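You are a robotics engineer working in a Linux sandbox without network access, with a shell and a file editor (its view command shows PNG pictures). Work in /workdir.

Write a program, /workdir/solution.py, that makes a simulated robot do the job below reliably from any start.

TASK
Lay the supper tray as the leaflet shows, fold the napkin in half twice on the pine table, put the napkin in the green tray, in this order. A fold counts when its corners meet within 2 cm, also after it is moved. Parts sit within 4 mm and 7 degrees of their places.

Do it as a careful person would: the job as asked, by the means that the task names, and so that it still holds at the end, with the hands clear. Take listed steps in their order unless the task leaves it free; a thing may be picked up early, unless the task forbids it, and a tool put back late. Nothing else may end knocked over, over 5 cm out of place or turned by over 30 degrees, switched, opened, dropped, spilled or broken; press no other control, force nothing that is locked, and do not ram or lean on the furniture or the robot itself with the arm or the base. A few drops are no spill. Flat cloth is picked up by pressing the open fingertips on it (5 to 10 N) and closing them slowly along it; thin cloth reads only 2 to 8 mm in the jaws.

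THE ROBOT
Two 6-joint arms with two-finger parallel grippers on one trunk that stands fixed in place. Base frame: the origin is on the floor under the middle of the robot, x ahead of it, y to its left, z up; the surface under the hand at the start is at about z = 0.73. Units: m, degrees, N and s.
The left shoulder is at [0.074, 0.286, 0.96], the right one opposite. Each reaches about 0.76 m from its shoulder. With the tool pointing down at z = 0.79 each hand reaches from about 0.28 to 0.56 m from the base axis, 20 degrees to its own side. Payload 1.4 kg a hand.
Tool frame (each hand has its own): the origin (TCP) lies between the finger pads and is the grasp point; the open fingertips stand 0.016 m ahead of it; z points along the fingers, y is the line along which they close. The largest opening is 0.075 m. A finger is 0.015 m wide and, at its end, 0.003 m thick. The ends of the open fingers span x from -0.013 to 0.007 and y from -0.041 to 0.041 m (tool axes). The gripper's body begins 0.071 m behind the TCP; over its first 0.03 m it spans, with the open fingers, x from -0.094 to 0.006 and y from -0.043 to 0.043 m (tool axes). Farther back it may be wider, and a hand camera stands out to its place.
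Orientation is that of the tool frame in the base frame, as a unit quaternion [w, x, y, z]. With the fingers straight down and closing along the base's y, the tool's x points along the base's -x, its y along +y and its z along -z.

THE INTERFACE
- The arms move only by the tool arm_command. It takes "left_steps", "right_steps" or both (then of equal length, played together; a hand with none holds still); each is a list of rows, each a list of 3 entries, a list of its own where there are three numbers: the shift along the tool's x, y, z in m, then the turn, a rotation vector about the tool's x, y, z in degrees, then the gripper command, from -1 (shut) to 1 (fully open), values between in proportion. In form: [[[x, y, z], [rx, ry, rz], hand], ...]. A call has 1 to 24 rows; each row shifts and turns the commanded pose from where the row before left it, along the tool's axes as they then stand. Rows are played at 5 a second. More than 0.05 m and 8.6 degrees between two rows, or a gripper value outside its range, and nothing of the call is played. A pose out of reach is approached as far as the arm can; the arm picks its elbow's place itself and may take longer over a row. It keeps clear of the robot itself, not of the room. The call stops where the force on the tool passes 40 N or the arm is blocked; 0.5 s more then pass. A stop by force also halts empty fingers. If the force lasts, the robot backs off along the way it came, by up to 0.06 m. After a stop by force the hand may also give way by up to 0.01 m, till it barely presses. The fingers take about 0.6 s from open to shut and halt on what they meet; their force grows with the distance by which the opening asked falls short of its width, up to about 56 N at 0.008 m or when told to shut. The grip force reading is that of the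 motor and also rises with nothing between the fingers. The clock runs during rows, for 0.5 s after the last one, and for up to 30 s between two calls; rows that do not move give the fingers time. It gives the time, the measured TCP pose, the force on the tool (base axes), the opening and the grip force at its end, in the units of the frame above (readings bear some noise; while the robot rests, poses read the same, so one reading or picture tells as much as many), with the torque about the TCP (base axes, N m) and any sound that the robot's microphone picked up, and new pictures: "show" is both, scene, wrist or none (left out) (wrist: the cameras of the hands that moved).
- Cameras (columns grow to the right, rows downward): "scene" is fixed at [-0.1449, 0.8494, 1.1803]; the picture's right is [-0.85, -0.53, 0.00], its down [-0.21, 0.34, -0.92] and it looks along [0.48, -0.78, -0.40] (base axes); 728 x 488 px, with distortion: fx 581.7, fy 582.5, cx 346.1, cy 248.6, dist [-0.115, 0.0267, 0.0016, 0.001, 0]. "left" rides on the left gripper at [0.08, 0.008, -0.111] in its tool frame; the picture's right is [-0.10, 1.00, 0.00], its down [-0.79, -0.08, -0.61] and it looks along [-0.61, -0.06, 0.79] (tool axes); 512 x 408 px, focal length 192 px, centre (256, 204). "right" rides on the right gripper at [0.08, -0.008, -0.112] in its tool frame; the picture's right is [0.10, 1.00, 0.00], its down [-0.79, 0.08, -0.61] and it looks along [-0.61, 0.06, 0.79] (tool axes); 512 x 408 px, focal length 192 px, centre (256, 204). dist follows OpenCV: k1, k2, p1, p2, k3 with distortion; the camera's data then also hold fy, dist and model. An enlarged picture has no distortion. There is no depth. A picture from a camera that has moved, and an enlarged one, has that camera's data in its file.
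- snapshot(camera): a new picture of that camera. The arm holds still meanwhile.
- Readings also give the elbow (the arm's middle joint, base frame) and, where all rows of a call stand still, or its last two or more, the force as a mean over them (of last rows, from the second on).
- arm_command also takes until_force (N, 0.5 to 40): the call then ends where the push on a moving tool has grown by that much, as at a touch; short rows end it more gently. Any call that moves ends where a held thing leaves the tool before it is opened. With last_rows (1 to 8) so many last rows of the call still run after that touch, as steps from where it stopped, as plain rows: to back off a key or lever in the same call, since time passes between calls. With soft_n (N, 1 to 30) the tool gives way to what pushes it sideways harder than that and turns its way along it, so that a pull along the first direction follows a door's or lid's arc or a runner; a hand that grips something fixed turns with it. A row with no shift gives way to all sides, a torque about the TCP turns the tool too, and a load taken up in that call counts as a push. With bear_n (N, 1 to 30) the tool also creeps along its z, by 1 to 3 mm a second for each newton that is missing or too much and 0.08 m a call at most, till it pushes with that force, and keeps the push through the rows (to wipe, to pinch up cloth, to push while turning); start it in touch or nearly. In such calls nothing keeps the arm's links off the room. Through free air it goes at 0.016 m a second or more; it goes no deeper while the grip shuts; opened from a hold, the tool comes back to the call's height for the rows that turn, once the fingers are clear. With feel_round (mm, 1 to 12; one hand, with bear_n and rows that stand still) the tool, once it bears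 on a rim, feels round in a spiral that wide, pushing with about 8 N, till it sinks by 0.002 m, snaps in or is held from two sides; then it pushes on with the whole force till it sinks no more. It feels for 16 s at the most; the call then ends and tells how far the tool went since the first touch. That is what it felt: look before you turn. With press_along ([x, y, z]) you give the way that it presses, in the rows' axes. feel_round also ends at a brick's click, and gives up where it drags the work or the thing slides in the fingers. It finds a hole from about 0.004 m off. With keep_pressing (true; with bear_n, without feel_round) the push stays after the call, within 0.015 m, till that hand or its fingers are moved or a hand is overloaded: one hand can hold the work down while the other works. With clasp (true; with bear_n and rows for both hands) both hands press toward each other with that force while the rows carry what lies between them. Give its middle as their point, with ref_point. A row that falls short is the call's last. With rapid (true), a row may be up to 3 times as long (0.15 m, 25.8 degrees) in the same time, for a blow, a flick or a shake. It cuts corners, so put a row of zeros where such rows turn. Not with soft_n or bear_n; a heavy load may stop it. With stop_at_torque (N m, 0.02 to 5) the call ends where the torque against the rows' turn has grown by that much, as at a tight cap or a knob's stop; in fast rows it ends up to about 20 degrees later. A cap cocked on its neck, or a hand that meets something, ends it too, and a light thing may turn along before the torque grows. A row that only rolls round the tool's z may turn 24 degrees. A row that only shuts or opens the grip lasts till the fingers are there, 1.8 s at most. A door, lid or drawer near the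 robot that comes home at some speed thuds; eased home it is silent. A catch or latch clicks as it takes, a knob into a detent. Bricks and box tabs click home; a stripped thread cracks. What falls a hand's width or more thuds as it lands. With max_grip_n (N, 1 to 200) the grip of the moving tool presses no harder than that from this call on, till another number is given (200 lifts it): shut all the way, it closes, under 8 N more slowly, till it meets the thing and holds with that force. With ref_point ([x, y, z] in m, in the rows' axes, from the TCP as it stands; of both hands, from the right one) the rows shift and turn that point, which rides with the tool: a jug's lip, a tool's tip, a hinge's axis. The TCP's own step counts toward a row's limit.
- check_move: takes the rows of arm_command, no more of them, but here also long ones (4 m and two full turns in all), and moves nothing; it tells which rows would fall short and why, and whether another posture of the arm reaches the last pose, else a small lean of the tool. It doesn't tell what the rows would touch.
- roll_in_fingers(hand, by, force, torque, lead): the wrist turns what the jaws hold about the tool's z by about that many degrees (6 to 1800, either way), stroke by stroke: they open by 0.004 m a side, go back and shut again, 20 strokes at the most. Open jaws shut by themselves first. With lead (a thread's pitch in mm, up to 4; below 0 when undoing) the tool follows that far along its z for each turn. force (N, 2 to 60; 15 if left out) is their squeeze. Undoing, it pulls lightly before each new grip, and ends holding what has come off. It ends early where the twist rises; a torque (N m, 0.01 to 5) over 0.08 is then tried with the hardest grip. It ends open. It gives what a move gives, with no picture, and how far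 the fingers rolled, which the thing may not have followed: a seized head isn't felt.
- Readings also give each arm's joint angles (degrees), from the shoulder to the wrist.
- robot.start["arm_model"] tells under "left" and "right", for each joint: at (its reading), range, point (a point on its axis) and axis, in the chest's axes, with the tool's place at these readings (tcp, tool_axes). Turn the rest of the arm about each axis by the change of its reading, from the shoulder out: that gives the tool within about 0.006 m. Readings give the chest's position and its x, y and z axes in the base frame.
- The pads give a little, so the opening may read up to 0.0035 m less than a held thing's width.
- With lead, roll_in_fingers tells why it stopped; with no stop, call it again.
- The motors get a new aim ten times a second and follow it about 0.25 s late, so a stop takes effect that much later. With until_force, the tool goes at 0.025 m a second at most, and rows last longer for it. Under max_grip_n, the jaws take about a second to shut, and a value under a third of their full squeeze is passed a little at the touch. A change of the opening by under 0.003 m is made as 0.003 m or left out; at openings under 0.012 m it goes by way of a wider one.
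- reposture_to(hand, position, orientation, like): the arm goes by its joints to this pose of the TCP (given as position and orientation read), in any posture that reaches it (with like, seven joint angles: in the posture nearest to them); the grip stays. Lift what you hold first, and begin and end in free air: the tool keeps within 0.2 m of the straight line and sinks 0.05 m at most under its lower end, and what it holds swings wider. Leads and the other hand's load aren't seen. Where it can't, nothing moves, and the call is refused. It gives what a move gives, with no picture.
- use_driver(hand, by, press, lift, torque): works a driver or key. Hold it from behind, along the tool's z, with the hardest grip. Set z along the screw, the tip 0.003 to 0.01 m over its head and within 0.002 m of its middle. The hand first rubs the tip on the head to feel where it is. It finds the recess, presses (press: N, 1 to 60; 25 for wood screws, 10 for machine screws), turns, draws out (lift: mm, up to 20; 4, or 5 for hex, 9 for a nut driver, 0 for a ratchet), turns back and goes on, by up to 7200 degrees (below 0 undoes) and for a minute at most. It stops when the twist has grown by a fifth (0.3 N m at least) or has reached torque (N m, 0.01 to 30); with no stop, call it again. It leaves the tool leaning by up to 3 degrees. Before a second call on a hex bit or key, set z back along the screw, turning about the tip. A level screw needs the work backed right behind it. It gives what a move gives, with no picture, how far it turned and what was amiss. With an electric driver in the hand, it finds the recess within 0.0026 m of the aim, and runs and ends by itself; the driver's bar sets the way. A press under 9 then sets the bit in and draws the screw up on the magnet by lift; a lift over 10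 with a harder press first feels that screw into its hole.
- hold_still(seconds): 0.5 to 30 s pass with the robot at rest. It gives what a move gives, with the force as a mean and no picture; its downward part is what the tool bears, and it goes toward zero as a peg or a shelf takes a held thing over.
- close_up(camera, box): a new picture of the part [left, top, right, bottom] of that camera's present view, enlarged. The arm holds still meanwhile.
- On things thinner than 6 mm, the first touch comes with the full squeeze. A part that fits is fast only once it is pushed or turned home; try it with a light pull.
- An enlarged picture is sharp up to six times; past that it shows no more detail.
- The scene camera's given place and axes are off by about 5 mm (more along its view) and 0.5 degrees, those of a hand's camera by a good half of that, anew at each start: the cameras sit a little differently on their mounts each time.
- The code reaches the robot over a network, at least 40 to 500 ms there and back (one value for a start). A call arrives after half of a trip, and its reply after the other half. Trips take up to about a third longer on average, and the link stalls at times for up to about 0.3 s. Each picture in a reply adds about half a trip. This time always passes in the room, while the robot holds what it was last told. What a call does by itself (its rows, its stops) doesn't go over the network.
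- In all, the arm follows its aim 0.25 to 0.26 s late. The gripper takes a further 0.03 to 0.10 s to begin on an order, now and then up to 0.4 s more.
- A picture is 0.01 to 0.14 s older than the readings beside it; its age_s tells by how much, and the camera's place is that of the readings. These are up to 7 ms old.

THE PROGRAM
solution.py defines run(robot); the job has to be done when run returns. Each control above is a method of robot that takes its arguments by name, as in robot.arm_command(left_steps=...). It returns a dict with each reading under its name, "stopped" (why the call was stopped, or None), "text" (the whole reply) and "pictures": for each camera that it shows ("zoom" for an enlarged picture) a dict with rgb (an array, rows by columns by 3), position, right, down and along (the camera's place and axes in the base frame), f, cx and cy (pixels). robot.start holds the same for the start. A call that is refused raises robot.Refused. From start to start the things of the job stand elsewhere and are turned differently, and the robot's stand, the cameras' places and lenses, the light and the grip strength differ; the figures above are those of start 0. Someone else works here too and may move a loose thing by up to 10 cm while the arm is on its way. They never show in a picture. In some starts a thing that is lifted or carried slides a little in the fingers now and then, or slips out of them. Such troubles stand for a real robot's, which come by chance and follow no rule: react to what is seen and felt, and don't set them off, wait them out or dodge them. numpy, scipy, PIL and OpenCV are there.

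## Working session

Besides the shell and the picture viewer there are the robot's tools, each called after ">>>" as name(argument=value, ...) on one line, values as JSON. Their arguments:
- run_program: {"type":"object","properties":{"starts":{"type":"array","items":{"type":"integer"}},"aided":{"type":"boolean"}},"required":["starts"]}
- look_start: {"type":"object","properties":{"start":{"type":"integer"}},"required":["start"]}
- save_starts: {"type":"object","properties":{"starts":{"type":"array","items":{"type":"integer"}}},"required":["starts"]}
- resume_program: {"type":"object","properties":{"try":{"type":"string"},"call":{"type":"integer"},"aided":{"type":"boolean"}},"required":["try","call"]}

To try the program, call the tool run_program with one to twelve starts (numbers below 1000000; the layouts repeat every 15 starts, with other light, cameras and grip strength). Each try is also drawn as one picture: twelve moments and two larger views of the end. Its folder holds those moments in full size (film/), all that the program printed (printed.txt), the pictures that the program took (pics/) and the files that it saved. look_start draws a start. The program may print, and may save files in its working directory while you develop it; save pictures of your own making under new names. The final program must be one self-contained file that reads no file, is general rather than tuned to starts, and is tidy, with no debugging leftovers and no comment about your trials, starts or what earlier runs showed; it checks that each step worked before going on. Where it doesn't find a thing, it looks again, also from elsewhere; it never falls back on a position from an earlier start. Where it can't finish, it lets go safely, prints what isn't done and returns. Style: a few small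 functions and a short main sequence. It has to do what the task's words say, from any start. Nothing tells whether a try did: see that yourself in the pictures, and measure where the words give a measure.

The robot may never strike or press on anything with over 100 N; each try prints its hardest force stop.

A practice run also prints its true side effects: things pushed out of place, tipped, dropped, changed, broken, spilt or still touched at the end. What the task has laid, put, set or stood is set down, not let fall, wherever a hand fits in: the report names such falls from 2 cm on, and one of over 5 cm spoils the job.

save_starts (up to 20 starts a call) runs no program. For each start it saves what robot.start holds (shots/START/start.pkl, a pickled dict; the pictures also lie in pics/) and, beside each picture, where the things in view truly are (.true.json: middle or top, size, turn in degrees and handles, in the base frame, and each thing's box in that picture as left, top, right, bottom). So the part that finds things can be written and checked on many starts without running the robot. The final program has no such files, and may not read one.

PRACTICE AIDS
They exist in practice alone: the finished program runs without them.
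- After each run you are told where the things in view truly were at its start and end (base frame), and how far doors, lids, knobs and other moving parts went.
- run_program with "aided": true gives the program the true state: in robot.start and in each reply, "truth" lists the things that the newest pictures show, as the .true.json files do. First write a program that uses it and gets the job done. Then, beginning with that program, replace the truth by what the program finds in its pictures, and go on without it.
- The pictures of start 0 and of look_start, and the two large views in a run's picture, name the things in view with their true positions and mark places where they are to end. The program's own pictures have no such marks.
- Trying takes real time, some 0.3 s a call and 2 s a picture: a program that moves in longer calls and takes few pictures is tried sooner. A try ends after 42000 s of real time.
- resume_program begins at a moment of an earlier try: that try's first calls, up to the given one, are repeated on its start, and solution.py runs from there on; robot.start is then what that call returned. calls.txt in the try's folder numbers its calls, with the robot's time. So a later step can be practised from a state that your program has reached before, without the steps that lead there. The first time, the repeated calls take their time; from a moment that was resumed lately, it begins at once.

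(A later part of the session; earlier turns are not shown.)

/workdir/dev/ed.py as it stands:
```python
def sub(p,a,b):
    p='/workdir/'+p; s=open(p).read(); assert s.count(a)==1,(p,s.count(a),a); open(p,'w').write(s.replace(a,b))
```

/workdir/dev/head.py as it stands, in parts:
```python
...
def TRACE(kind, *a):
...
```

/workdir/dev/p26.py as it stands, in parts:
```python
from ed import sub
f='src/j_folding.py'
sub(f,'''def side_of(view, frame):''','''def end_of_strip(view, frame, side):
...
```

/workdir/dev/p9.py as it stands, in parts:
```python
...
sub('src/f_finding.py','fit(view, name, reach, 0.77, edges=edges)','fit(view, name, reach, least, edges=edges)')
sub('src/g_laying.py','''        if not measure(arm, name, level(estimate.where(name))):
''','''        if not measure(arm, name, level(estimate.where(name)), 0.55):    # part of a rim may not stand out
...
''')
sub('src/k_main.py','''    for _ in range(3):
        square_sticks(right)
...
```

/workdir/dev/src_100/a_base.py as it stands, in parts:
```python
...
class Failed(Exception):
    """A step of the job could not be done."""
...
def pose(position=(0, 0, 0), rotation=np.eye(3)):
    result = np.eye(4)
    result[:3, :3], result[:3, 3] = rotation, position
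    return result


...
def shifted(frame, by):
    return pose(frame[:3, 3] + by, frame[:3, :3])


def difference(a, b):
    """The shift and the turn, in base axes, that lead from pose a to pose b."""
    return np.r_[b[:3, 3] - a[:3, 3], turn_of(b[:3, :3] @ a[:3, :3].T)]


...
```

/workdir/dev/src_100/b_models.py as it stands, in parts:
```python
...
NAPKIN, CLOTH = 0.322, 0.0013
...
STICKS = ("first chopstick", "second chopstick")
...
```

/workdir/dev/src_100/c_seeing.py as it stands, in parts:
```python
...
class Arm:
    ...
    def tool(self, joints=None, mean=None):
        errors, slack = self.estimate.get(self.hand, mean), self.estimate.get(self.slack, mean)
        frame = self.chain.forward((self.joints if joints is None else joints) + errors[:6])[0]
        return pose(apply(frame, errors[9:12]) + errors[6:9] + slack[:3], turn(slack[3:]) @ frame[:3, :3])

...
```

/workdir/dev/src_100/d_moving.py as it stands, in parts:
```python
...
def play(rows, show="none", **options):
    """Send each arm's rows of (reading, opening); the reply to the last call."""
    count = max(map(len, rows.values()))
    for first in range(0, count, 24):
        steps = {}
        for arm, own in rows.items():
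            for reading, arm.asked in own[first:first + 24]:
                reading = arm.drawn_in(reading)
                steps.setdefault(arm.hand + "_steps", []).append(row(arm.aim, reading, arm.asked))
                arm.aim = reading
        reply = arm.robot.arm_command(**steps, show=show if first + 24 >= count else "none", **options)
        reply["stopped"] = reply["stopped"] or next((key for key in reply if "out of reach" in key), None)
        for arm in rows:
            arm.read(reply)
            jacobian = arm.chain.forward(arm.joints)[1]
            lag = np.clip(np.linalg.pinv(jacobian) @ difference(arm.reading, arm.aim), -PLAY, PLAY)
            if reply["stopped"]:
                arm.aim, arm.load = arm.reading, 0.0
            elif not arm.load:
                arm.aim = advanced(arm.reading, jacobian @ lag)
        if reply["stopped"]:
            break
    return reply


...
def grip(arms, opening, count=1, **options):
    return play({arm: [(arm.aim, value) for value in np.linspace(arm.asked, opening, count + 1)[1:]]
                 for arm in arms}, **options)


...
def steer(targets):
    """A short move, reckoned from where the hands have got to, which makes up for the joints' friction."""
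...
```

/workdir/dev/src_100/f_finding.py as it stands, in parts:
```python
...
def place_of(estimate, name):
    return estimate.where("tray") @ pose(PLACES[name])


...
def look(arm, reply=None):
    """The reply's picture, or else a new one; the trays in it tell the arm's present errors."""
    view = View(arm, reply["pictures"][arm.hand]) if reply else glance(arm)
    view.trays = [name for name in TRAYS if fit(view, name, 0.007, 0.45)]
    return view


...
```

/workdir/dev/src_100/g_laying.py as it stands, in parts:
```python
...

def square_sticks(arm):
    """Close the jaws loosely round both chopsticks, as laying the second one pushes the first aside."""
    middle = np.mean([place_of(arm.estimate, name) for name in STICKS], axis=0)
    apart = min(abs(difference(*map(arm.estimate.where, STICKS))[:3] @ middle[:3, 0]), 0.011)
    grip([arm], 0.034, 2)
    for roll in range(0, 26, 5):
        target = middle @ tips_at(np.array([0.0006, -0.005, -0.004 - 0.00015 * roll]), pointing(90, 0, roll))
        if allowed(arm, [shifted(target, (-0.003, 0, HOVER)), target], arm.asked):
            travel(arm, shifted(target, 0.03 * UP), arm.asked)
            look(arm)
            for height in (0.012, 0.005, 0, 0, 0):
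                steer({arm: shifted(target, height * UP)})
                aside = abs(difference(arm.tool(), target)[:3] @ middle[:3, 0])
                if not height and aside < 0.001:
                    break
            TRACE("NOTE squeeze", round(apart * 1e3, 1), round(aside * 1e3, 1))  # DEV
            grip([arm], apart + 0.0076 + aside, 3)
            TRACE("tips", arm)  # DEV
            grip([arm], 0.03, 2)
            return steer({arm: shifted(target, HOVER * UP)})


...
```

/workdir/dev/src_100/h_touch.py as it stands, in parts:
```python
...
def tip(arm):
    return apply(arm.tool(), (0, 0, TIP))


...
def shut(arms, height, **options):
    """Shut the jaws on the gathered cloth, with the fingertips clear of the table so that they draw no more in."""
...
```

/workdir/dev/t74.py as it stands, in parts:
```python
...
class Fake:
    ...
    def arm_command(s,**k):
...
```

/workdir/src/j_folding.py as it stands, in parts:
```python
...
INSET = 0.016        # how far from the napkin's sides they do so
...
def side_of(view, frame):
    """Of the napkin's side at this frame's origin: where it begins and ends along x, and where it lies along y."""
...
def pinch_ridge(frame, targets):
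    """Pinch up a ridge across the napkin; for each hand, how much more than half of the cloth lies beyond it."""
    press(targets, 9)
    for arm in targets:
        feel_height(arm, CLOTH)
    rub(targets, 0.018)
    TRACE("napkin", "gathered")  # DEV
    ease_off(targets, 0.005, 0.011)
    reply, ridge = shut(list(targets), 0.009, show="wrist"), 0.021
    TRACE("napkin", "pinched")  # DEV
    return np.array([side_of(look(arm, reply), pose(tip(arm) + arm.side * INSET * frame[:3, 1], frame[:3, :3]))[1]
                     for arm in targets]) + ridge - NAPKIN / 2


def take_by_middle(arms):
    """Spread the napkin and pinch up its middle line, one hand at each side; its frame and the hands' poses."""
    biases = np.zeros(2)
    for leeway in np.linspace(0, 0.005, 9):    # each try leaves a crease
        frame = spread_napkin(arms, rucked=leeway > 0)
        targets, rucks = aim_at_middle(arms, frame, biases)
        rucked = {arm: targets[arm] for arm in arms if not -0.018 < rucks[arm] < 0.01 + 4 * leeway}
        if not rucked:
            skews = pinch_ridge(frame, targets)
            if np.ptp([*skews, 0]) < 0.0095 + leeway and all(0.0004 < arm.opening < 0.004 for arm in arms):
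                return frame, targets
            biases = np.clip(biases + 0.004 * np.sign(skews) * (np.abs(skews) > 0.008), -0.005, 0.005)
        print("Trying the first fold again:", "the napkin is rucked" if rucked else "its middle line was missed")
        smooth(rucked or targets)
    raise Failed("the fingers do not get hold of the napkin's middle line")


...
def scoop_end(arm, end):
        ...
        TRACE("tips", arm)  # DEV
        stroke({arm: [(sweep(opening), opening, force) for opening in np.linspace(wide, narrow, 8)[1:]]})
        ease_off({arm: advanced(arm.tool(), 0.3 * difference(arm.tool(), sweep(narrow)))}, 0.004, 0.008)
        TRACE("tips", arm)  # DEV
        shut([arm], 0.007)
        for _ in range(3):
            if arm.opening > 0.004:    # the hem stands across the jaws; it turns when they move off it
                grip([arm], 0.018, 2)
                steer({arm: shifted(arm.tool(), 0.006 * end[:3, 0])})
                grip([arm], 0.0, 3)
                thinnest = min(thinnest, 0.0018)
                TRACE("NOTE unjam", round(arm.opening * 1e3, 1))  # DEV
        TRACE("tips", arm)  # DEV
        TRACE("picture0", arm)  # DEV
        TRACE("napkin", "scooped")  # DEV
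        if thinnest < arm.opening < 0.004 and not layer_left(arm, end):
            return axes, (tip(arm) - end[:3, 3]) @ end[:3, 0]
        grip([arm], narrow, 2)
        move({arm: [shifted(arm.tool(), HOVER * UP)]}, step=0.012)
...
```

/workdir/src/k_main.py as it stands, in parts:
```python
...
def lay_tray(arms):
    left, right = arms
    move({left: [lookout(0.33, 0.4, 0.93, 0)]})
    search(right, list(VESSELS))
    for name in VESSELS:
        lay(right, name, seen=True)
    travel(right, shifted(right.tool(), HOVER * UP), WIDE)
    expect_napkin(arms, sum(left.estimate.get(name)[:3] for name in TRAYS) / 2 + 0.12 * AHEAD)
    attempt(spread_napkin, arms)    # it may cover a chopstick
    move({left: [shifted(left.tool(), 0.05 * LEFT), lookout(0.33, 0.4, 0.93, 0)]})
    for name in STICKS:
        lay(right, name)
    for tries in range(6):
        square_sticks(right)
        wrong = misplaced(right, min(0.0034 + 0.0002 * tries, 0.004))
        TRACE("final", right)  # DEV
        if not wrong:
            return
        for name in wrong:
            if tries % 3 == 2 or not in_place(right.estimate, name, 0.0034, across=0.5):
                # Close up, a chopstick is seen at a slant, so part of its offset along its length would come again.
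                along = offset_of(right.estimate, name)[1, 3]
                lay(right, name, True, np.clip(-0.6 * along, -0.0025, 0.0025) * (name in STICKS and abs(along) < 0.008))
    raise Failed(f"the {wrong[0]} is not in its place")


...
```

```bash
cd /workdir/dev; cat > p20.py <<'E'
from ed import sub
sub('src/g_laying.py','''def square_sticks(arm):
    """Close the jaws loosely round both chopsticks, as laying the second one pushes the first aside."""
    middle = np.mean([place_of(arm.estimate, name) for name in STICKS], axis=0)
    apart = min(abs(difference(*map(arm.estimate.where, STICKS))[:3] @ middle[:3, 0]), 0.011)
''','''def square_sticks(arm, seen):
    """Close the jaws loosely round both chopsticks, as laying the second one pushes the first aside."""
    middle = np.mean([place_of(arm.estimate, name) for name in STICKS], axis=0)
    apart = min(abs(difference(*map(arm.estimate.where, STICKS))[:3] @ middle[:3, 0]) if seen else np.inf, 0.011)
''')
sub('src/k_main.py','square_sticks(right)','square_sticks(right, seen=tries > 0)')
sub('src/j_folding.py','''                steer({arm: shifted(arm.tool(), 0.006 * end[:3, 0])})
                grip([arm], 0.0, 3)
''','''                steer({arm: shifted(arm.tool(), 0.006 * end[:3, 0])})
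                shut([arm], 0.007)
''')
sub('src/j_folding.py','''    """Pinch up a ridge across the napkin; for each hand, how much more than half of the cloth lies beyond it."""''',
'''    """Pinch up a ridge across the napkin; how much farther ahead than it should each side then begins and ends."""''')
sub('src/j_folding.py','''    reply, ridge = shut(list(targets), 0.009, show="wrist"), 0.021
    TRACE("napkin", "pinched")  # DEV
    return np.array([side_of(look(arm, reply), pose(tip(arm) + arm.side * INSET * frame[:3, 1], frame[:3, :3]))[1]
                     for arm in targets]) + ridge - NAPKIN / 2
''','''    reply = shut(list(targets), 0.009, show="wrist")
    TRACE("napkin", "pinched")  # DEV
    sides = [side_of(look(arm, reply), pose(tip(arm) + arm.side * INSET * frame[:3, 1], frame[:3, :3]))[:2]
             for arm in targets]
    return np.subtract(sides, (0.015 - NAPKIN / 2, NAPKIN / 2 - 0.021)).T
''')
sub('src/j_folding.py','''            skews = pinch_ridge(frame, targets)
            if np.ptp([*skews, 0]) < 0.0095 + leeway and all(0.0004 < arm.opening < 0.004 for arm in arms):
''','''            short, skews = pinch_ridge(frame, targets)
            # Where much of a side's near half seems to be missing, the green tray hides it.
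            even = max(np.ptp([*skews, 0]), *short[short < 0.045]) < 0.0095 + leeway
            if even and all(0.0004 < arm.opening < 0.004 for arm in arms):
''')
sub('src/d_moving.py','''        reply = arm.robot.arm_command(**steps, show=show if first + 24 >= count else "none", **options)
''','''        try:
            reply = arm.robot.arm_command(**steps, show=show if first + 24 >= count else "none", **options)
        except arm.robot.Refused as refusal:
            for arm in rows:
                arm.aim, arm.asked = before[arm]
            raise Failed(f"a move was refused: {refusal}") from None
''')
sub('src/d_moving.py','''        steps = {}
        for arm, own in rows.items():''','''        steps, before = {}, {arm: (arm.aim, arm.asked) for arm in rows}
        for arm, own in rows.items():''')
E
python3 p20.py; grep -n "max(np.ptp" ../src/j_folding.py; cat ../runs/104_start427/printed.txt; tail -5 ../runs/104_start427/calls.txt | cut -c1-600
```

```text
91:            even = max(np.ptp([*skews, 0]), *short[short < 0.045]) < 0.0095 + leeway
Not done: putting the napkin in the green tray (row 6 steps farther than a row can; nothing moved)
283 398.7 s arm_command
284 400.6 s arm_command
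285 401.8 s arm_command
286 403.7 s arm_command
287 405.8 s arm_command
```

```bash
cd /workdir/dev; python3 - <<'E'
from ed import sub
sub('src/j_folding.py','max(np.ptp([*skews, 0]), *short[short < 0.045]) <','max([np.ptp([*skews, 0]), *short[short < 0.045]]) <')
E
cd /workdir; python3 dev/build.py && python3 -m py_compile solution.py
```

```text
2048 lines
```

>>> run_program(starts=[422,433,442,457,409,411,400,397,458,459,460,469], aided=true)

```text
start 422: the program ran to its end; ended at 467 s after 352 calls; force stops 0; side effects: none; picture: runs/106_start422/film.png
truly, at the start (base frame, m): rice bowl middle [0.527, -0.211, 0.757], turned 98.0 degrees; relish dish middle [0.48, -0.416, 0.743], turned 88.0 degrees; tea cup middle [0.563, -0.382, 0.759], turned 96.0 degrees; long chopstick middle [0.27, -0.046, 0.747], turned 100.0 degrees; long chopstick middle [0.308, -0.04, 0.747], turned 100.0 degrees; napkin middle [0.457, 0.002, 0.736], its own corners [[0.628, -0.159, 0.731], [0.611, 0.164, 0.732], [0.297, 0.149, 0.75], [0.314, -0.163, 0.755]], 98% lying open; pine table top [0.598, -0.06, 0.73], turned 90.0 degrees; basket top [0.368, 0.228, 0.735], turned -87.0 degrees; chopstick stand middle [0.289, -0.043, 0.736], turned -80.0 degrees; supper tray middle [0.333, -0.335, 0.742], turned -90.0 degrees; green tray middle [0.368, 0.228, 0.745], turned -87.0 degrees
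truly, at the end (base frame, m): rice bowl middle [0.354, -0.256, 0.762], turned 99.0 degrees; relish dish middle [0.363, -0.351, 0.748], turned 89.0 degrees; tea cup middle [0.363, -0.43, 0.764], turned 96.0 degrees; long chopstick middle [0.274, -0.335, 0.753], turned 90.0 degrees; long chopstick middle [0.284, -0.334, 0.753], turned 90.0 degrees; napkin middle [0.367, 0.243, 0.739], its own corners [[0.451, 0.186, 0.736], [0.451, 0.157, 0.736], [0.448, 0.164, 0.741], [0.432, 0.184, 0.736]], 28% lying open; pine table top [0.598, -0.06, 0.73], turned 90.0 degrees; basket top [0.368, 0.228, 0.735], turned -87.0 degrees; supper tray middle [0.333, -0.335, 0.742], turned -90.0 degrees; green tray middle [0.368, 0.228, 0.745], turned -87.0 degrees; chopstick stand middle [0.289, -0.043, 0.736], turned -80.0 degrees

start 433: the program ran to its end; ended at 444 s after 372 calls; force stops 0; side effects: none; picture: runs/106_start433/film.png
truly, at the start (base frame, m): rice bowl middle [0.527, -0.175, 0.757], turned 95.0 degrees; relish dish middle [0.569, -0.304, 0.743], turned 71.0 degrees; tea cup middle [0.519, -0.417, 0.759], turned -30.0 degrees; long chopstick middle [0.225, 0.083, 0.747], turned 114.0 degrees; long chopstick middle [0.26, 0.098, 0.747], turned 114.0 degrees; napkin middle [0.453, 0.034, 0.731], its own corners [[0.646, -0.102, 0.731], [0.589, 0.216, 0.731], [0.271, 0.164, 0.731], [0.328, -0.147, 0.741]], 100% lying open; pine table top [0.548, -0.01, 0.73], turned 90.0 degrees; basket top [0.353, 0.321, 0.735], turned -91.0 degrees; supper tray middle [0.283, -0.285, 0.742], turned -90.0 degrees; chopstick stand middle [0.242, 0.091, 0.736], turned -66.0 degrees; green tray middle [0.353, 0.321, 0.745], turned -91.0 degrees
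truly, at the end (base frame, m): rice bowl middle [0.306, -0.208, 0.762], turned 96.0 degrees; relish dish middle [0.312, -0.301, 0.748], turned 71.0 degrees; tea cup middle [0.314, -0.377, 0.764], turned -30.0 degrees; long chopstick middle [0.223, -0.287, 0.753], turned 90.0 degrees; long chopstick middle [0.232, -0.286, 0.753], turned 90.0 degrees; napkin middle [0.353, 0.339, 0.739], its own corners [[0.434, 0.263, 0.737], [0.434, 0.266, 0.738], [0.428, 0.272, 0.739], [0.431, 0.268, 0.736]], 26% lying open; pine table top [0.548, -0.01, 0.73], turned 90.0 degrees; basket top [0.353, 0.321, 0.735], turned -91.0 degrees; chopstick stand middle [0.242, 0.091, 0.736], turned -66.0 degrees; green tray middle [0.353, 0.321, 0.745], turned -91.0 degrees; supper tray middle [0.283, -0.285, 0.742], turned -90.0 degrees

start 442: the program ran to its end; ended at 427 s after 313 calls; force stops 0; side effects: none; picture: runs/106_start442/film.png
truly, at the start (base frame, m): rice bowl middle [0.62, -0.2, 0.757], turned -170.0 degrees; relish dish middle [0.544, -0.357, 0.743], turned 109.0 degrees; tea cup middle [0.695, -0.385, 0.759], turned 22.0 degrees; long chopstick middle [0.29, 0.008, 0.747], turned 87.0 degrees; long chopstick middle [0.328, 0.005, 0.747], turned 87.0 degrees; napkin middle [0.507, 0.036, 0.731], its own corners [[0.673, -0.132, 0.731], [0.672, 0.191, 0.731], [0.351, 0.195, 0.735], [0.35, -0.124, 0.731]], 100% lying open; pine table top [0.648, -0.01, 0.73], turned 90.0 degrees; basket top [0.482, 0.301, 0.735], turned -89.0 degrees; chopstick stand middle [0.309, 0.006, 0.736], turned -93.0 degrees; supper tray middle [0.383, -0.285, 0.742], turned -90.0 degrees; green tray middle [0.482, 0.301, 0.745], turned -89.0 degrees
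truly, at the end (base frame, m): rice bowl middle [0.404, -0.207, 0.762], turned -170.0 degrees; relish dish middle [0.412, -0.302, 0.748], turned 110.0 degrees; tea cup middle [0.413, -0.377, 0.764], turned 8.0 degrees; long chopstick middle [0.32, -0.285, 0.753], turned 90.0 degrees; long chopstick middle [0.331, -0.285, 0.753], turned 90.0 degrees; napkin middle [0.475, 0.313, 0.739], its own corners [[0.557, 0.238, 0.737], [0.557, 0.242, 0.737], [0.559, 0.248, 0.738], [0.553, 0.243, 0.736]], 27% lying open; pine table top [0.648, -0.01, 0.73], turned 90.0 degrees; basket top [0.482, 0.301, 0.735], turned -89.0 degrees; chopstick stand middle [0.309, 0.006, 0.736], turned -93.0 degrees; supper tray middle [0.383, -0.285, 0.742], turned -90.0 degrees; green tray middle [0.482, 0.301, 0.745], turned -89.0 degrees

start 457: the program ran to its end; ended at 491 s after 321 calls; force stops 0; side effects: none; picture: runs/106_start457/film.png
truly, at the start (base frame, m): rice bowl middle [0.62, -0.2, 0.757], turned -170.0 degrees; relish dish middle [0.544, -0.357, 0.743], turned 109.0 degrees; tea cup middle [0.695, -0.385, 0.759], turned 22.0 degrees; long chopstick middle [0.29, 0.008, 0.747], turned 87.0 degrees; long chopstick middle [0.328, 0.005, 0.747], turned 87.0 degrees; napkin middle [0.507, 0.036, 0.731], its own corners [[0.673, -0.132, 0.731], [0.672, 0.191, 0.731], [0.351, 0.195, 0.735], [0.35, -0.124, 0.731]], 100% lying open; pine table top [0.648, -0.01, 0.73], turned 90.0 degrees; basket top [0.482, 0.301, 0.735], turned -89.0 degrees; supper tray middle [0.383, -0.285, 0.742], turned -90.0 degrees; chopstick stand middle [0.309, 0.006, 0.736], turned -93.0 degrees; green tray middle [0.482, 0.301, 0.745], turned -89.0 degrees
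truly, at the end (base frame, m): rice bowl middle [0.406, -0.206, 0.762], turned -167.0 degrees; relish dish middle [0.413, -0.301, 0.748], turned 109.0 degrees; tea cup middle [0.412, -0.378, 0.764], turned 7.0 degrees; long chopstick middle [0.323, -0.287, 0.753], turned 89.0 degrees; long chopstick middle [0.335, -0.286, 0.753], turned 90.0 degrees; napkin middle [0.479, 0.306, 0.739], its own corners [[0.56, 0.228, 0.736], [0.56, 0.231, 0.737], [0.558, 0.242, 0.739], [0.553, 0.235, 0.736]], 26% lying open; pine table top [0.648, -0.01, 0.73], turned 90.0 degrees; basket top [0.482, 0.301, 0.735], turned -89.0 degrees; supper tray middle [0.383, -0.285, 0.742], turned -90.0 degrees; chopstick stand middle [0.309, 0.006, 0.736], turned -93.0 degrees; green tray middle [0.482, 0.301, 0.745], turned -89.0 degrees

start 409: the program ran to its end; ended at 542 s after 396 calls; force stops 0; side effects: none; picture: runs/106_start409/film.png
truly, at the start (base frame, m): rice bowl middle [0.593, -0.245, 0.757], turned -170.0 degrees; relish dish middle [0.555, -0.375, 0.743], turned 107.0 degrees; tea cup middle [0.656, -0.368, 0.759], turned 129.0 degrees; long chopstick middle [0.318, -0.061, 0.747], turned 112.0 degrees; long chopstick middle [0.354, -0.047, 0.747], turned 112.0 degrees; napkin middle [0.572, -0.002, 0.731], its own corners [[0.726, -0.18, 0.731], [0.748, 0.142, 0.731], [0.426, 0.169, 0.735], [0.405, -0.153, 0.731]], 100% lying open; pine table top [0.648, -0.06, 0.73], turned 90.0 degrees; basket top [0.424, 0.273, 0.735], turned -80.0 degrees; supper tray middle [0.383, -0.335, 0.742], turned -90.0 degrees; chopstick stand middle [0.336, -0.054, 0.736], turned -68.0 degrees; green tray middle [0.424, 0.273, 0.745], turned -80.0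 degrees
truly, at the end (base frame, m): rice bowl middle [0.406, -0.257, 0.762], turned -175.0 degrees; relish dish middle [0.413, -0.352, 0.748], turned 107.0 degrees; tea cup middle [0.412, -0.43, 0.764], turned 115.0 degrees; long chopstick middle [0.323, -0.337, 0.753], turned 90.0 degrees; long chopstick middle [0.331, -0.336, 0.753], turned 90.0 degrees; napkin middle [0.423, 0.257, 0.739], its own corners [[0.513, 0.194, 0.736], [0.514, 0.194, 0.738], [0.507, 0.208, 0.742], [0.507, 0.199, 0.736]], 27% lying open; pine table top [0.648, -0.06, 0.73], turned 90.0 degrees; basket top [0.428, 0.252, 0.735], turned -79.0 degrees; chopstick stand middle [0.336, -0.054, 0.736], turned -68.0 degrees; supper tray middle [0.383, -0.335, 0.742], turned -90.0 degrees; green tray middle [0.428, 0.252, 0.745], turned -79.0 degrees

start 411: the program ran to its end; ended at 491 s after 322 calls; force stops 0; side effects: none; picture: runs/106_start411/film.png
truly, at the start (base frame, m): rice bowl middle [0.517, -0.218, 0.757], turned -164.0 degrees; relish dish middle [0.717, -0.376, 0.743], turned 162.0 degrees; tea cup middle [0.495, -0.363, 0.759], turned 15.0 degrees; long chopstick middle [0.286, -0.032, 0.747], turned 96.0 degrees; long chopstick middle [0.324, -0.028, 0.747], turned 96.0 degrees; napkin middle [0.481, -0.026, 0.74], its own corners [[0.608, -0.142, 0.731], [0.602, 0.091, 0.731], [0.378, 0.108, 0.731], [0.386, -0.133, 0.731]], 55% lying open; pine table top [0.598, -0.06, 0.73], turned 90.0 degrees; basket top [0.439, 0.25, 0.735], turned -102.0 degrees; supper tray middle [0.333, -0.335, 0.742], turned -90.0 degrees; chopstick stand middle [0.305, -0.03, 0.736], turned -84.0 degrees; green tray middle [0.439, 0.25, 0.745], turned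 -102.0 degrees
truly, at the end (base frame, m): rice bowl middle [0.356, -0.257, 0.762], turned -162.0 degrees; relish dish middle [0.364, -0.351, 0.748], turned -153.0 degrees; tea cup middle [0.364, -0.429, 0.764], turned 15.0 degrees; long chopstick middle [0.274, -0.335, 0.753], turned 89.0 degrees; long chopstick middle [0.282, -0.335, 0.753], turned 90.0 degrees; napkin middle [0.439, 0.269, 0.739], its own corners [[0.5, 0.176, 0.737], [0.502, 0.177, 0.737], [0.506, 0.188, 0.738], [0.498, 0.188, 0.736]], 27% lying open; pine table top [0.598, -0.06, 0.73], turned 90.0 degrees; basket top [0.439, 0.25, 0.735], turned -102.0 degrees; chopstick stand middle [0.305, -0.03, 0.736], turned -84.0 degrees; supper tray middle [0.333, -0.335, 0.742], turned -90.0 degrees; green tray middle [0.439, 0.25, 0.745], turned -102.0 degrees

start 400: the program ran to its end; ended at 433 s after 318 calls; force stops 0; side effects: none; picture: runs/106_start400/film.png
truly, at the start (base frame, m): rice bowl middle [0.601, -0.277, 0.757], turned 127.0 degrees; relish dish middle [0.547, -0.458, 0.743], turned 118.0 degrees; tea cup middle [0.65, -0.457, 0.759], turned 7.0 degrees; long chopstick middle [0.338, -0.084, 0.747], turned 94.0 degrees; long chopstick middle [0.376, -0.081, 0.747], turned 94.0 degrees; napkin middle [0.521, -0.045, 0.735], its own corners [[0.669, -0.227, 0.731], [0.698, 0.095, 0.731], [0.385, 0.123, 0.751], [0.356, -0.188, 0.741]], 100% lying open; pine table top [0.648, -0.11, 0.73], turned 90.0 degrees; basket top [0.413, 0.197, 0.735], turned -92.0 degrees; chopstick stand middle [0.357, -0.082, 0.736], turned -86.0 degrees; supper tray middle [0.383, -0.385, 0.742], turned -90.0 degrees; green tray middle [0.413, 0.197, 0.745],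 turned -92.0 degrees
truly, at the end (base frame, m): rice bowl middle [0.405, -0.308, 0.762], turned 130.0 degrees; relish dish middle [0.413, -0.401, 0.748], turned 103.0 degrees; tea cup middle [0.412, -0.479, 0.764], turned -8.0 degrees; long chopstick middle [0.322, -0.387, 0.753], turned 90.0 degrees; long chopstick middle [0.331, -0.387, 0.753], turned 89.0 degrees; napkin middle [0.41, 0.215, 0.739], its own corners [[0.484, 0.132, 0.737], [0.482, 0.132, 0.738], [0.488, 0.15, 0.738], [0.48, 0.136, 0.736]], 27% lying open; pine table top [0.648, -0.11, 0.73], turned 90.0 degrees; basket top [0.413, 0.197, 0.735], turned -92.0 degrees; chopstick stand middle [0.357, -0.082, 0.736], turned -86.0 degrees; green tray middle [0.413, 0.197, 0.745], turned -92.0 degrees; supper tray middle [0.383, -0.385, 0.742], turned -90.0 degrees

start 397: the program ran to its end; ended at 405 s after 343 calls; force stops 0; side effects: none; picture: runs/106_start397/film.png
truly, at the start (base frame, m): rice bowl middle [0.62, -0.2, 0.757], turned -170.0 degrees; relish dish middle [0.544, -0.357, 0.743], turned 109.0 degrees; tea cup middle [0.695, -0.385, 0.759], turned 22.0 degrees; long chopstick middle [0.29, 0.008, 0.747], turned 87.0 degrees; long chopstick middle [0.328, 0.005, 0.747], turned 87.0 degrees; napkin middle [0.507, 0.036, 0.731], its own corners [[0.673, -0.132, 0.731], [0.672, 0.191, 0.731], [0.351, 0.195, 0.735], [0.35, -0.124, 0.731]], 100% lying open; pine table top [0.648, -0.01, 0.73], turned 90.0 degrees; basket top [0.482, 0.301, 0.735], turned -89.0 degrees; chopstick stand middle [0.309, 0.006, 0.736], turned -93.0 degrees; supper tray middle [0.383, -0.285, 0.742], turned -90.0 degrees; green tray middle [0.482, 0.301, 0.745], turned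 -89.0 degrees
truly, at the end (base frame, m): rice bowl middle [0.405, -0.207, 0.762], turned -168.0 degrees; relish dish middle [0.412, -0.302, 0.748], turned 110.0 degrees; tea cup middle [0.414, -0.379, 0.764], turned 9.0 degrees; long chopstick middle [0.323, -0.286, 0.753], turned 90.0 degrees; long chopstick middle [0.332, -0.286, 0.753], turned 90.0 degrees; napkin middle [0.477, 0.306, 0.738], its own corners [[0.561, 0.232, 0.737], [0.563, 0.236, 0.737], [0.562, 0.246, 0.739], [0.557, 0.24, 0.736]], 27% lying open; pine table top [0.648, -0.01, 0.73], turned 90.0 degrees; basket top [0.482, 0.301, 0.735], turned -89.0 degrees; chopstick stand middle [0.309, 0.006, 0.736], turned -93.0 degrees; supper tray middle [0.383, -0.285, 0.742], turned -90.0 degrees; green tray middle [0.482, 0.301, 0.745], turned -89.0 degrees

start 458: the program ran to its end; ended at 357 s after 304 calls; force stops 0; side effects: none; picture: runs/106_start458/film.png
truly, at the start (base frame, m): rice bowl middle [0.533, -0.195, 0.757], turned -135.0 degrees; relish dish middle [0.445, -0.322, 0.743], turned 145.0 degrees; tea cup middle [0.55, -0.338, 0.759], turned -26.0 degrees; long chopstick middle [0.235, 0.055, 0.747], turned 88.0 degrees; long chopstick middle [0.273, 0.053, 0.747], turned 88.0 degrees; napkin middle [0.487, 0.024, 0.731], its own corners [[0.653, -0.145, 0.731], [0.654, 0.178, 0.731], [0.331, 0.186, 0.731], [0.33, -0.137, 0.731]], 100% lying open; pine table top [0.548, -0.01, 0.73], turned 90.0 degrees; basket top [0.354, 0.319, 0.735], turned -100.0 degrees; chopstick stand middle [0.254, 0.054, 0.736], turned -92.0 degrees; supper tray middle [0.283, -0.285, 0.742], turned -90.0 degrees; green tray middle [0.354, 0.319, 0.745], turned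 -100.0 degrees
truly, at the end (base frame, m): rice bowl middle [0.304, -0.208, 0.762], turned -132.0 degrees; relish dish middle [0.313, -0.303, 0.748], turned 146.0 degrees; tea cup middle [0.314, -0.38, 0.764], turned -25.0 degrees; long chopstick middle [0.222, -0.285, 0.753], turned 90.0 degrees; long chopstick middle [0.231, -0.287, 0.753], turned 90.0 degrees; napkin middle [0.353, 0.325, 0.738], its own corners [[0.424, 0.234, 0.737], [0.418, 0.237, 0.738], [0.41, 0.246, 0.739], [0.422, 0.243, 0.736]], 27% lying open; pine table top [0.548, -0.01, 0.73], turned 90.0 degrees; basket top [0.354, 0.319, 0.735], turned -100.0 degrees; chopstick stand middle [0.254, 0.054, 0.736], turned -92.0 degrees; green tray middle [0.354, 0.319, 0.745], turned -100.0 degrees; supper tray middle [0.283, -0.285, 0.742], turned -90.0 degrees

start 459: the program ran to its end; ended at 396 s after 310 calls; force stops 0; side effects: none; picture: runs/106_start459/film.png
truly, at the start (base frame, m): rice bowl middle [0.616, -0.17, 0.757], turned 131.0 degrees; relish dish middle [0.693, -0.307, 0.743], turned 80.0 degrees; tea cup middle [0.561, -0.358, 0.759], turned -165.0 degrees; long chopstick middle [0.319, 0.01, 0.747], turned 93.0 degrees; long chopstick middle [0.357, 0.012, 0.747], turned 93.0 degrees; napkin middle [0.54, 0.046, 0.732], its own corners [[0.688, -0.137, 0.731], [0.719, 0.184, 0.731], [0.404, 0.191, 0.768], [0.368, -0.093, 0.734]], 100% lying open; pine table top [0.648, -0.01, 0.73], turned 90.0 degrees; basket top [0.452, 0.296, 0.735], turned -90.0 degrees; supper tray middle [0.383, -0.285, 0.742], turned -90.0 degrees; chopstick stand middle [0.338, 0.011, 0.736], turned -87.0 degrees; green tray middle [0.452, 0.296, 0.745], turned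 -90.0 degrees
truly, at the end (base frame, m): rice bowl middle [0.405, -0.207, 0.762], turned 134.0 degrees; relish dish middle [0.413, -0.301, 0.748], turned 172.0 degrees; tea cup middle [0.414, -0.38, 0.764], turned -164.0 degrees; long chopstick middle [0.32, -0.285, 0.753], turned 90.0 degrees; long chopstick middle [0.332, -0.285, 0.753], turned 90.0 degrees; napkin middle [0.449, 0.298, 0.739], its own corners [[0.531, 0.221, 0.737], [0.53, 0.224, 0.738], [0.529, 0.232, 0.74], [0.527, 0.227, 0.736]], 27% lying open; pine table top [0.648, -0.01, 0.73], turned 90.0 degrees; basket top [0.452, 0.296, 0.735], turned -90.0 degrees; supper tray middle [0.383, -0.285, 0.742], turned -90.0 degrees; chopstick stand middle [0.338, 0.011, 0.736], turned -87.0 degrees; green tray middle [0.452, 0.296, 0.745], turned -90.0 degrees

start 460: the program ran to its end; ended at 412 s after 315 calls; force stops 0; side effects: none; picture: runs/106_start460/film.png
truly, at the start (base frame, m): rice bowl middle [0.601, -0.277, 0.757], turned 127.0 degrees; relish dish middle [0.547, -0.458, 0.743], turned 118.0 degrees; tea cup middle [0.65, -0.457, 0.759], turned 7.0 degrees; long chopstick middle [0.338, -0.084, 0.747], turned 94.0 degrees; long chopstick middle [0.376, -0.081, 0.747], turned 94.0 degrees; napkin middle [0.521, -0.045, 0.735], its own corners [[0.669, -0.227, 0.731], [0.698, 0.095, 0.731], [0.385, 0.123, 0.751], [0.356, -0.188, 0.741]], 100% lying open; pine table top [0.648, -0.11, 0.73], turned 90.0 degrees; basket top [0.413, 0.197, 0.735], turned -92.0 degrees; supper tray middle [0.383, -0.385, 0.742], turned -90.0 degrees; chopstick stand middle [0.357, -0.082, 0.736], turned -86.0 degrees; green tray middle [0.413, 0.197, 0.745], turned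 -92.0 degrees
truly, at the end (base frame, m): rice bowl middle [0.406, -0.308, 0.762], turned 133.0 degrees; relish dish middle [0.414, -0.403, 0.748], turned 104.0 degrees; tea cup middle [0.414, -0.48, 0.764], turned 7.0 degrees; long chopstick middle [0.321, -0.385, 0.753], turned 90.0 degrees; long chopstick middle [0.331, -0.386, 0.753], turned 90.0 degrees; napkin middle [0.408, 0.201, 0.739], its own corners [[0.484, 0.123, 0.737], [0.489, 0.128, 0.737], [0.489, 0.132, 0.738], [0.483, 0.127, 0.736]], 27% lying open; pine table top [0.648, -0.11, 0.73], turned 90.0 degrees; basket top [0.413, 0.197, 0.735], turned -92.0 degrees; chopstick stand middle [0.357, -0.082, 0.736], turned -86.0 degrees; green tray middle [0.413, 0.197, 0.745], turned -92.0 degrees; supper tray middle [0.383, -0.385, 0.742], turned -90.0 degrees

start 469: the program ran to its end; ended at 690 s after 385 calls; force stops 0; side effects: none; picture: runs/106_start469/film.png
truly, at the start (base frame, m): rice bowl middle [0.593, -0.245, 0.757], turned -170.0 degrees; relish dish middle [0.555, -0.375, 0.743], turned 107.0 degrees; tea cup middle [0.656, -0.368, 0.759], turned 129.0 degrees; long chopstick middle [0.318, -0.061, 0.747], turned 112.0 degrees; long chopstick middle [0.354, -0.047, 0.747], turned 112.0 degrees; napkin middle [0.572, -0.002, 0.731], its own corners [[0.726, -0.18, 0.731], [0.748, 0.142, 0.731], [0.426, 0.169, 0.735], [0.405, -0.153, 0.731]], 100% lying open; pine table top [0.648, -0.06, 0.73], turned 90.0 degrees; basket top [0.424, 0.273, 0.735], turned -80.0 degrees; supper tray middle [0.383, -0.335, 0.742], turned -90.0 degrees; chopstick stand middle [0.336, -0.054, 0.736], turned -68.0 degrees; green tray middle [0.424, 0.273, 0.745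], turned -80.0 degrees
truly, at the end (base frame, m): rice bowl middle [0.406, -0.257, 0.762], turned -167.0 degrees; relish dish middle [0.412, -0.353, 0.748], turned 108.0 degrees; tea cup middle [0.412, -0.428, 0.764], turned 115.0 degrees; long chopstick middle [0.318, -0.061, 0.747], turned 112.0 degrees; long chopstick middle [0.354, -0.047, 0.747], turned 112.0 degrees; napkin middle [0.545, -0.007, 0.732], its own corners [[0.723, -0.164, 0.731], [0.686, 0.156, 0.731], [0.39, 0.098, 0.731], [0.407, -0.166, 0.731]], 92% lying open; pine table top [0.648, -0.06, 0.73], turned 90.0 degrees; basket top [0.427, 0.258, 0.735], turned -78.0 degrees; chopstick stand middle [0.336, -0.054, 0.736], turned -68.0 degrees; green tray middle [0.427, 0.258, 0.745], turned -78.0 degrees; supper tray middle [0.383, -0.335, 0.742], turned -90.0 degrees
```

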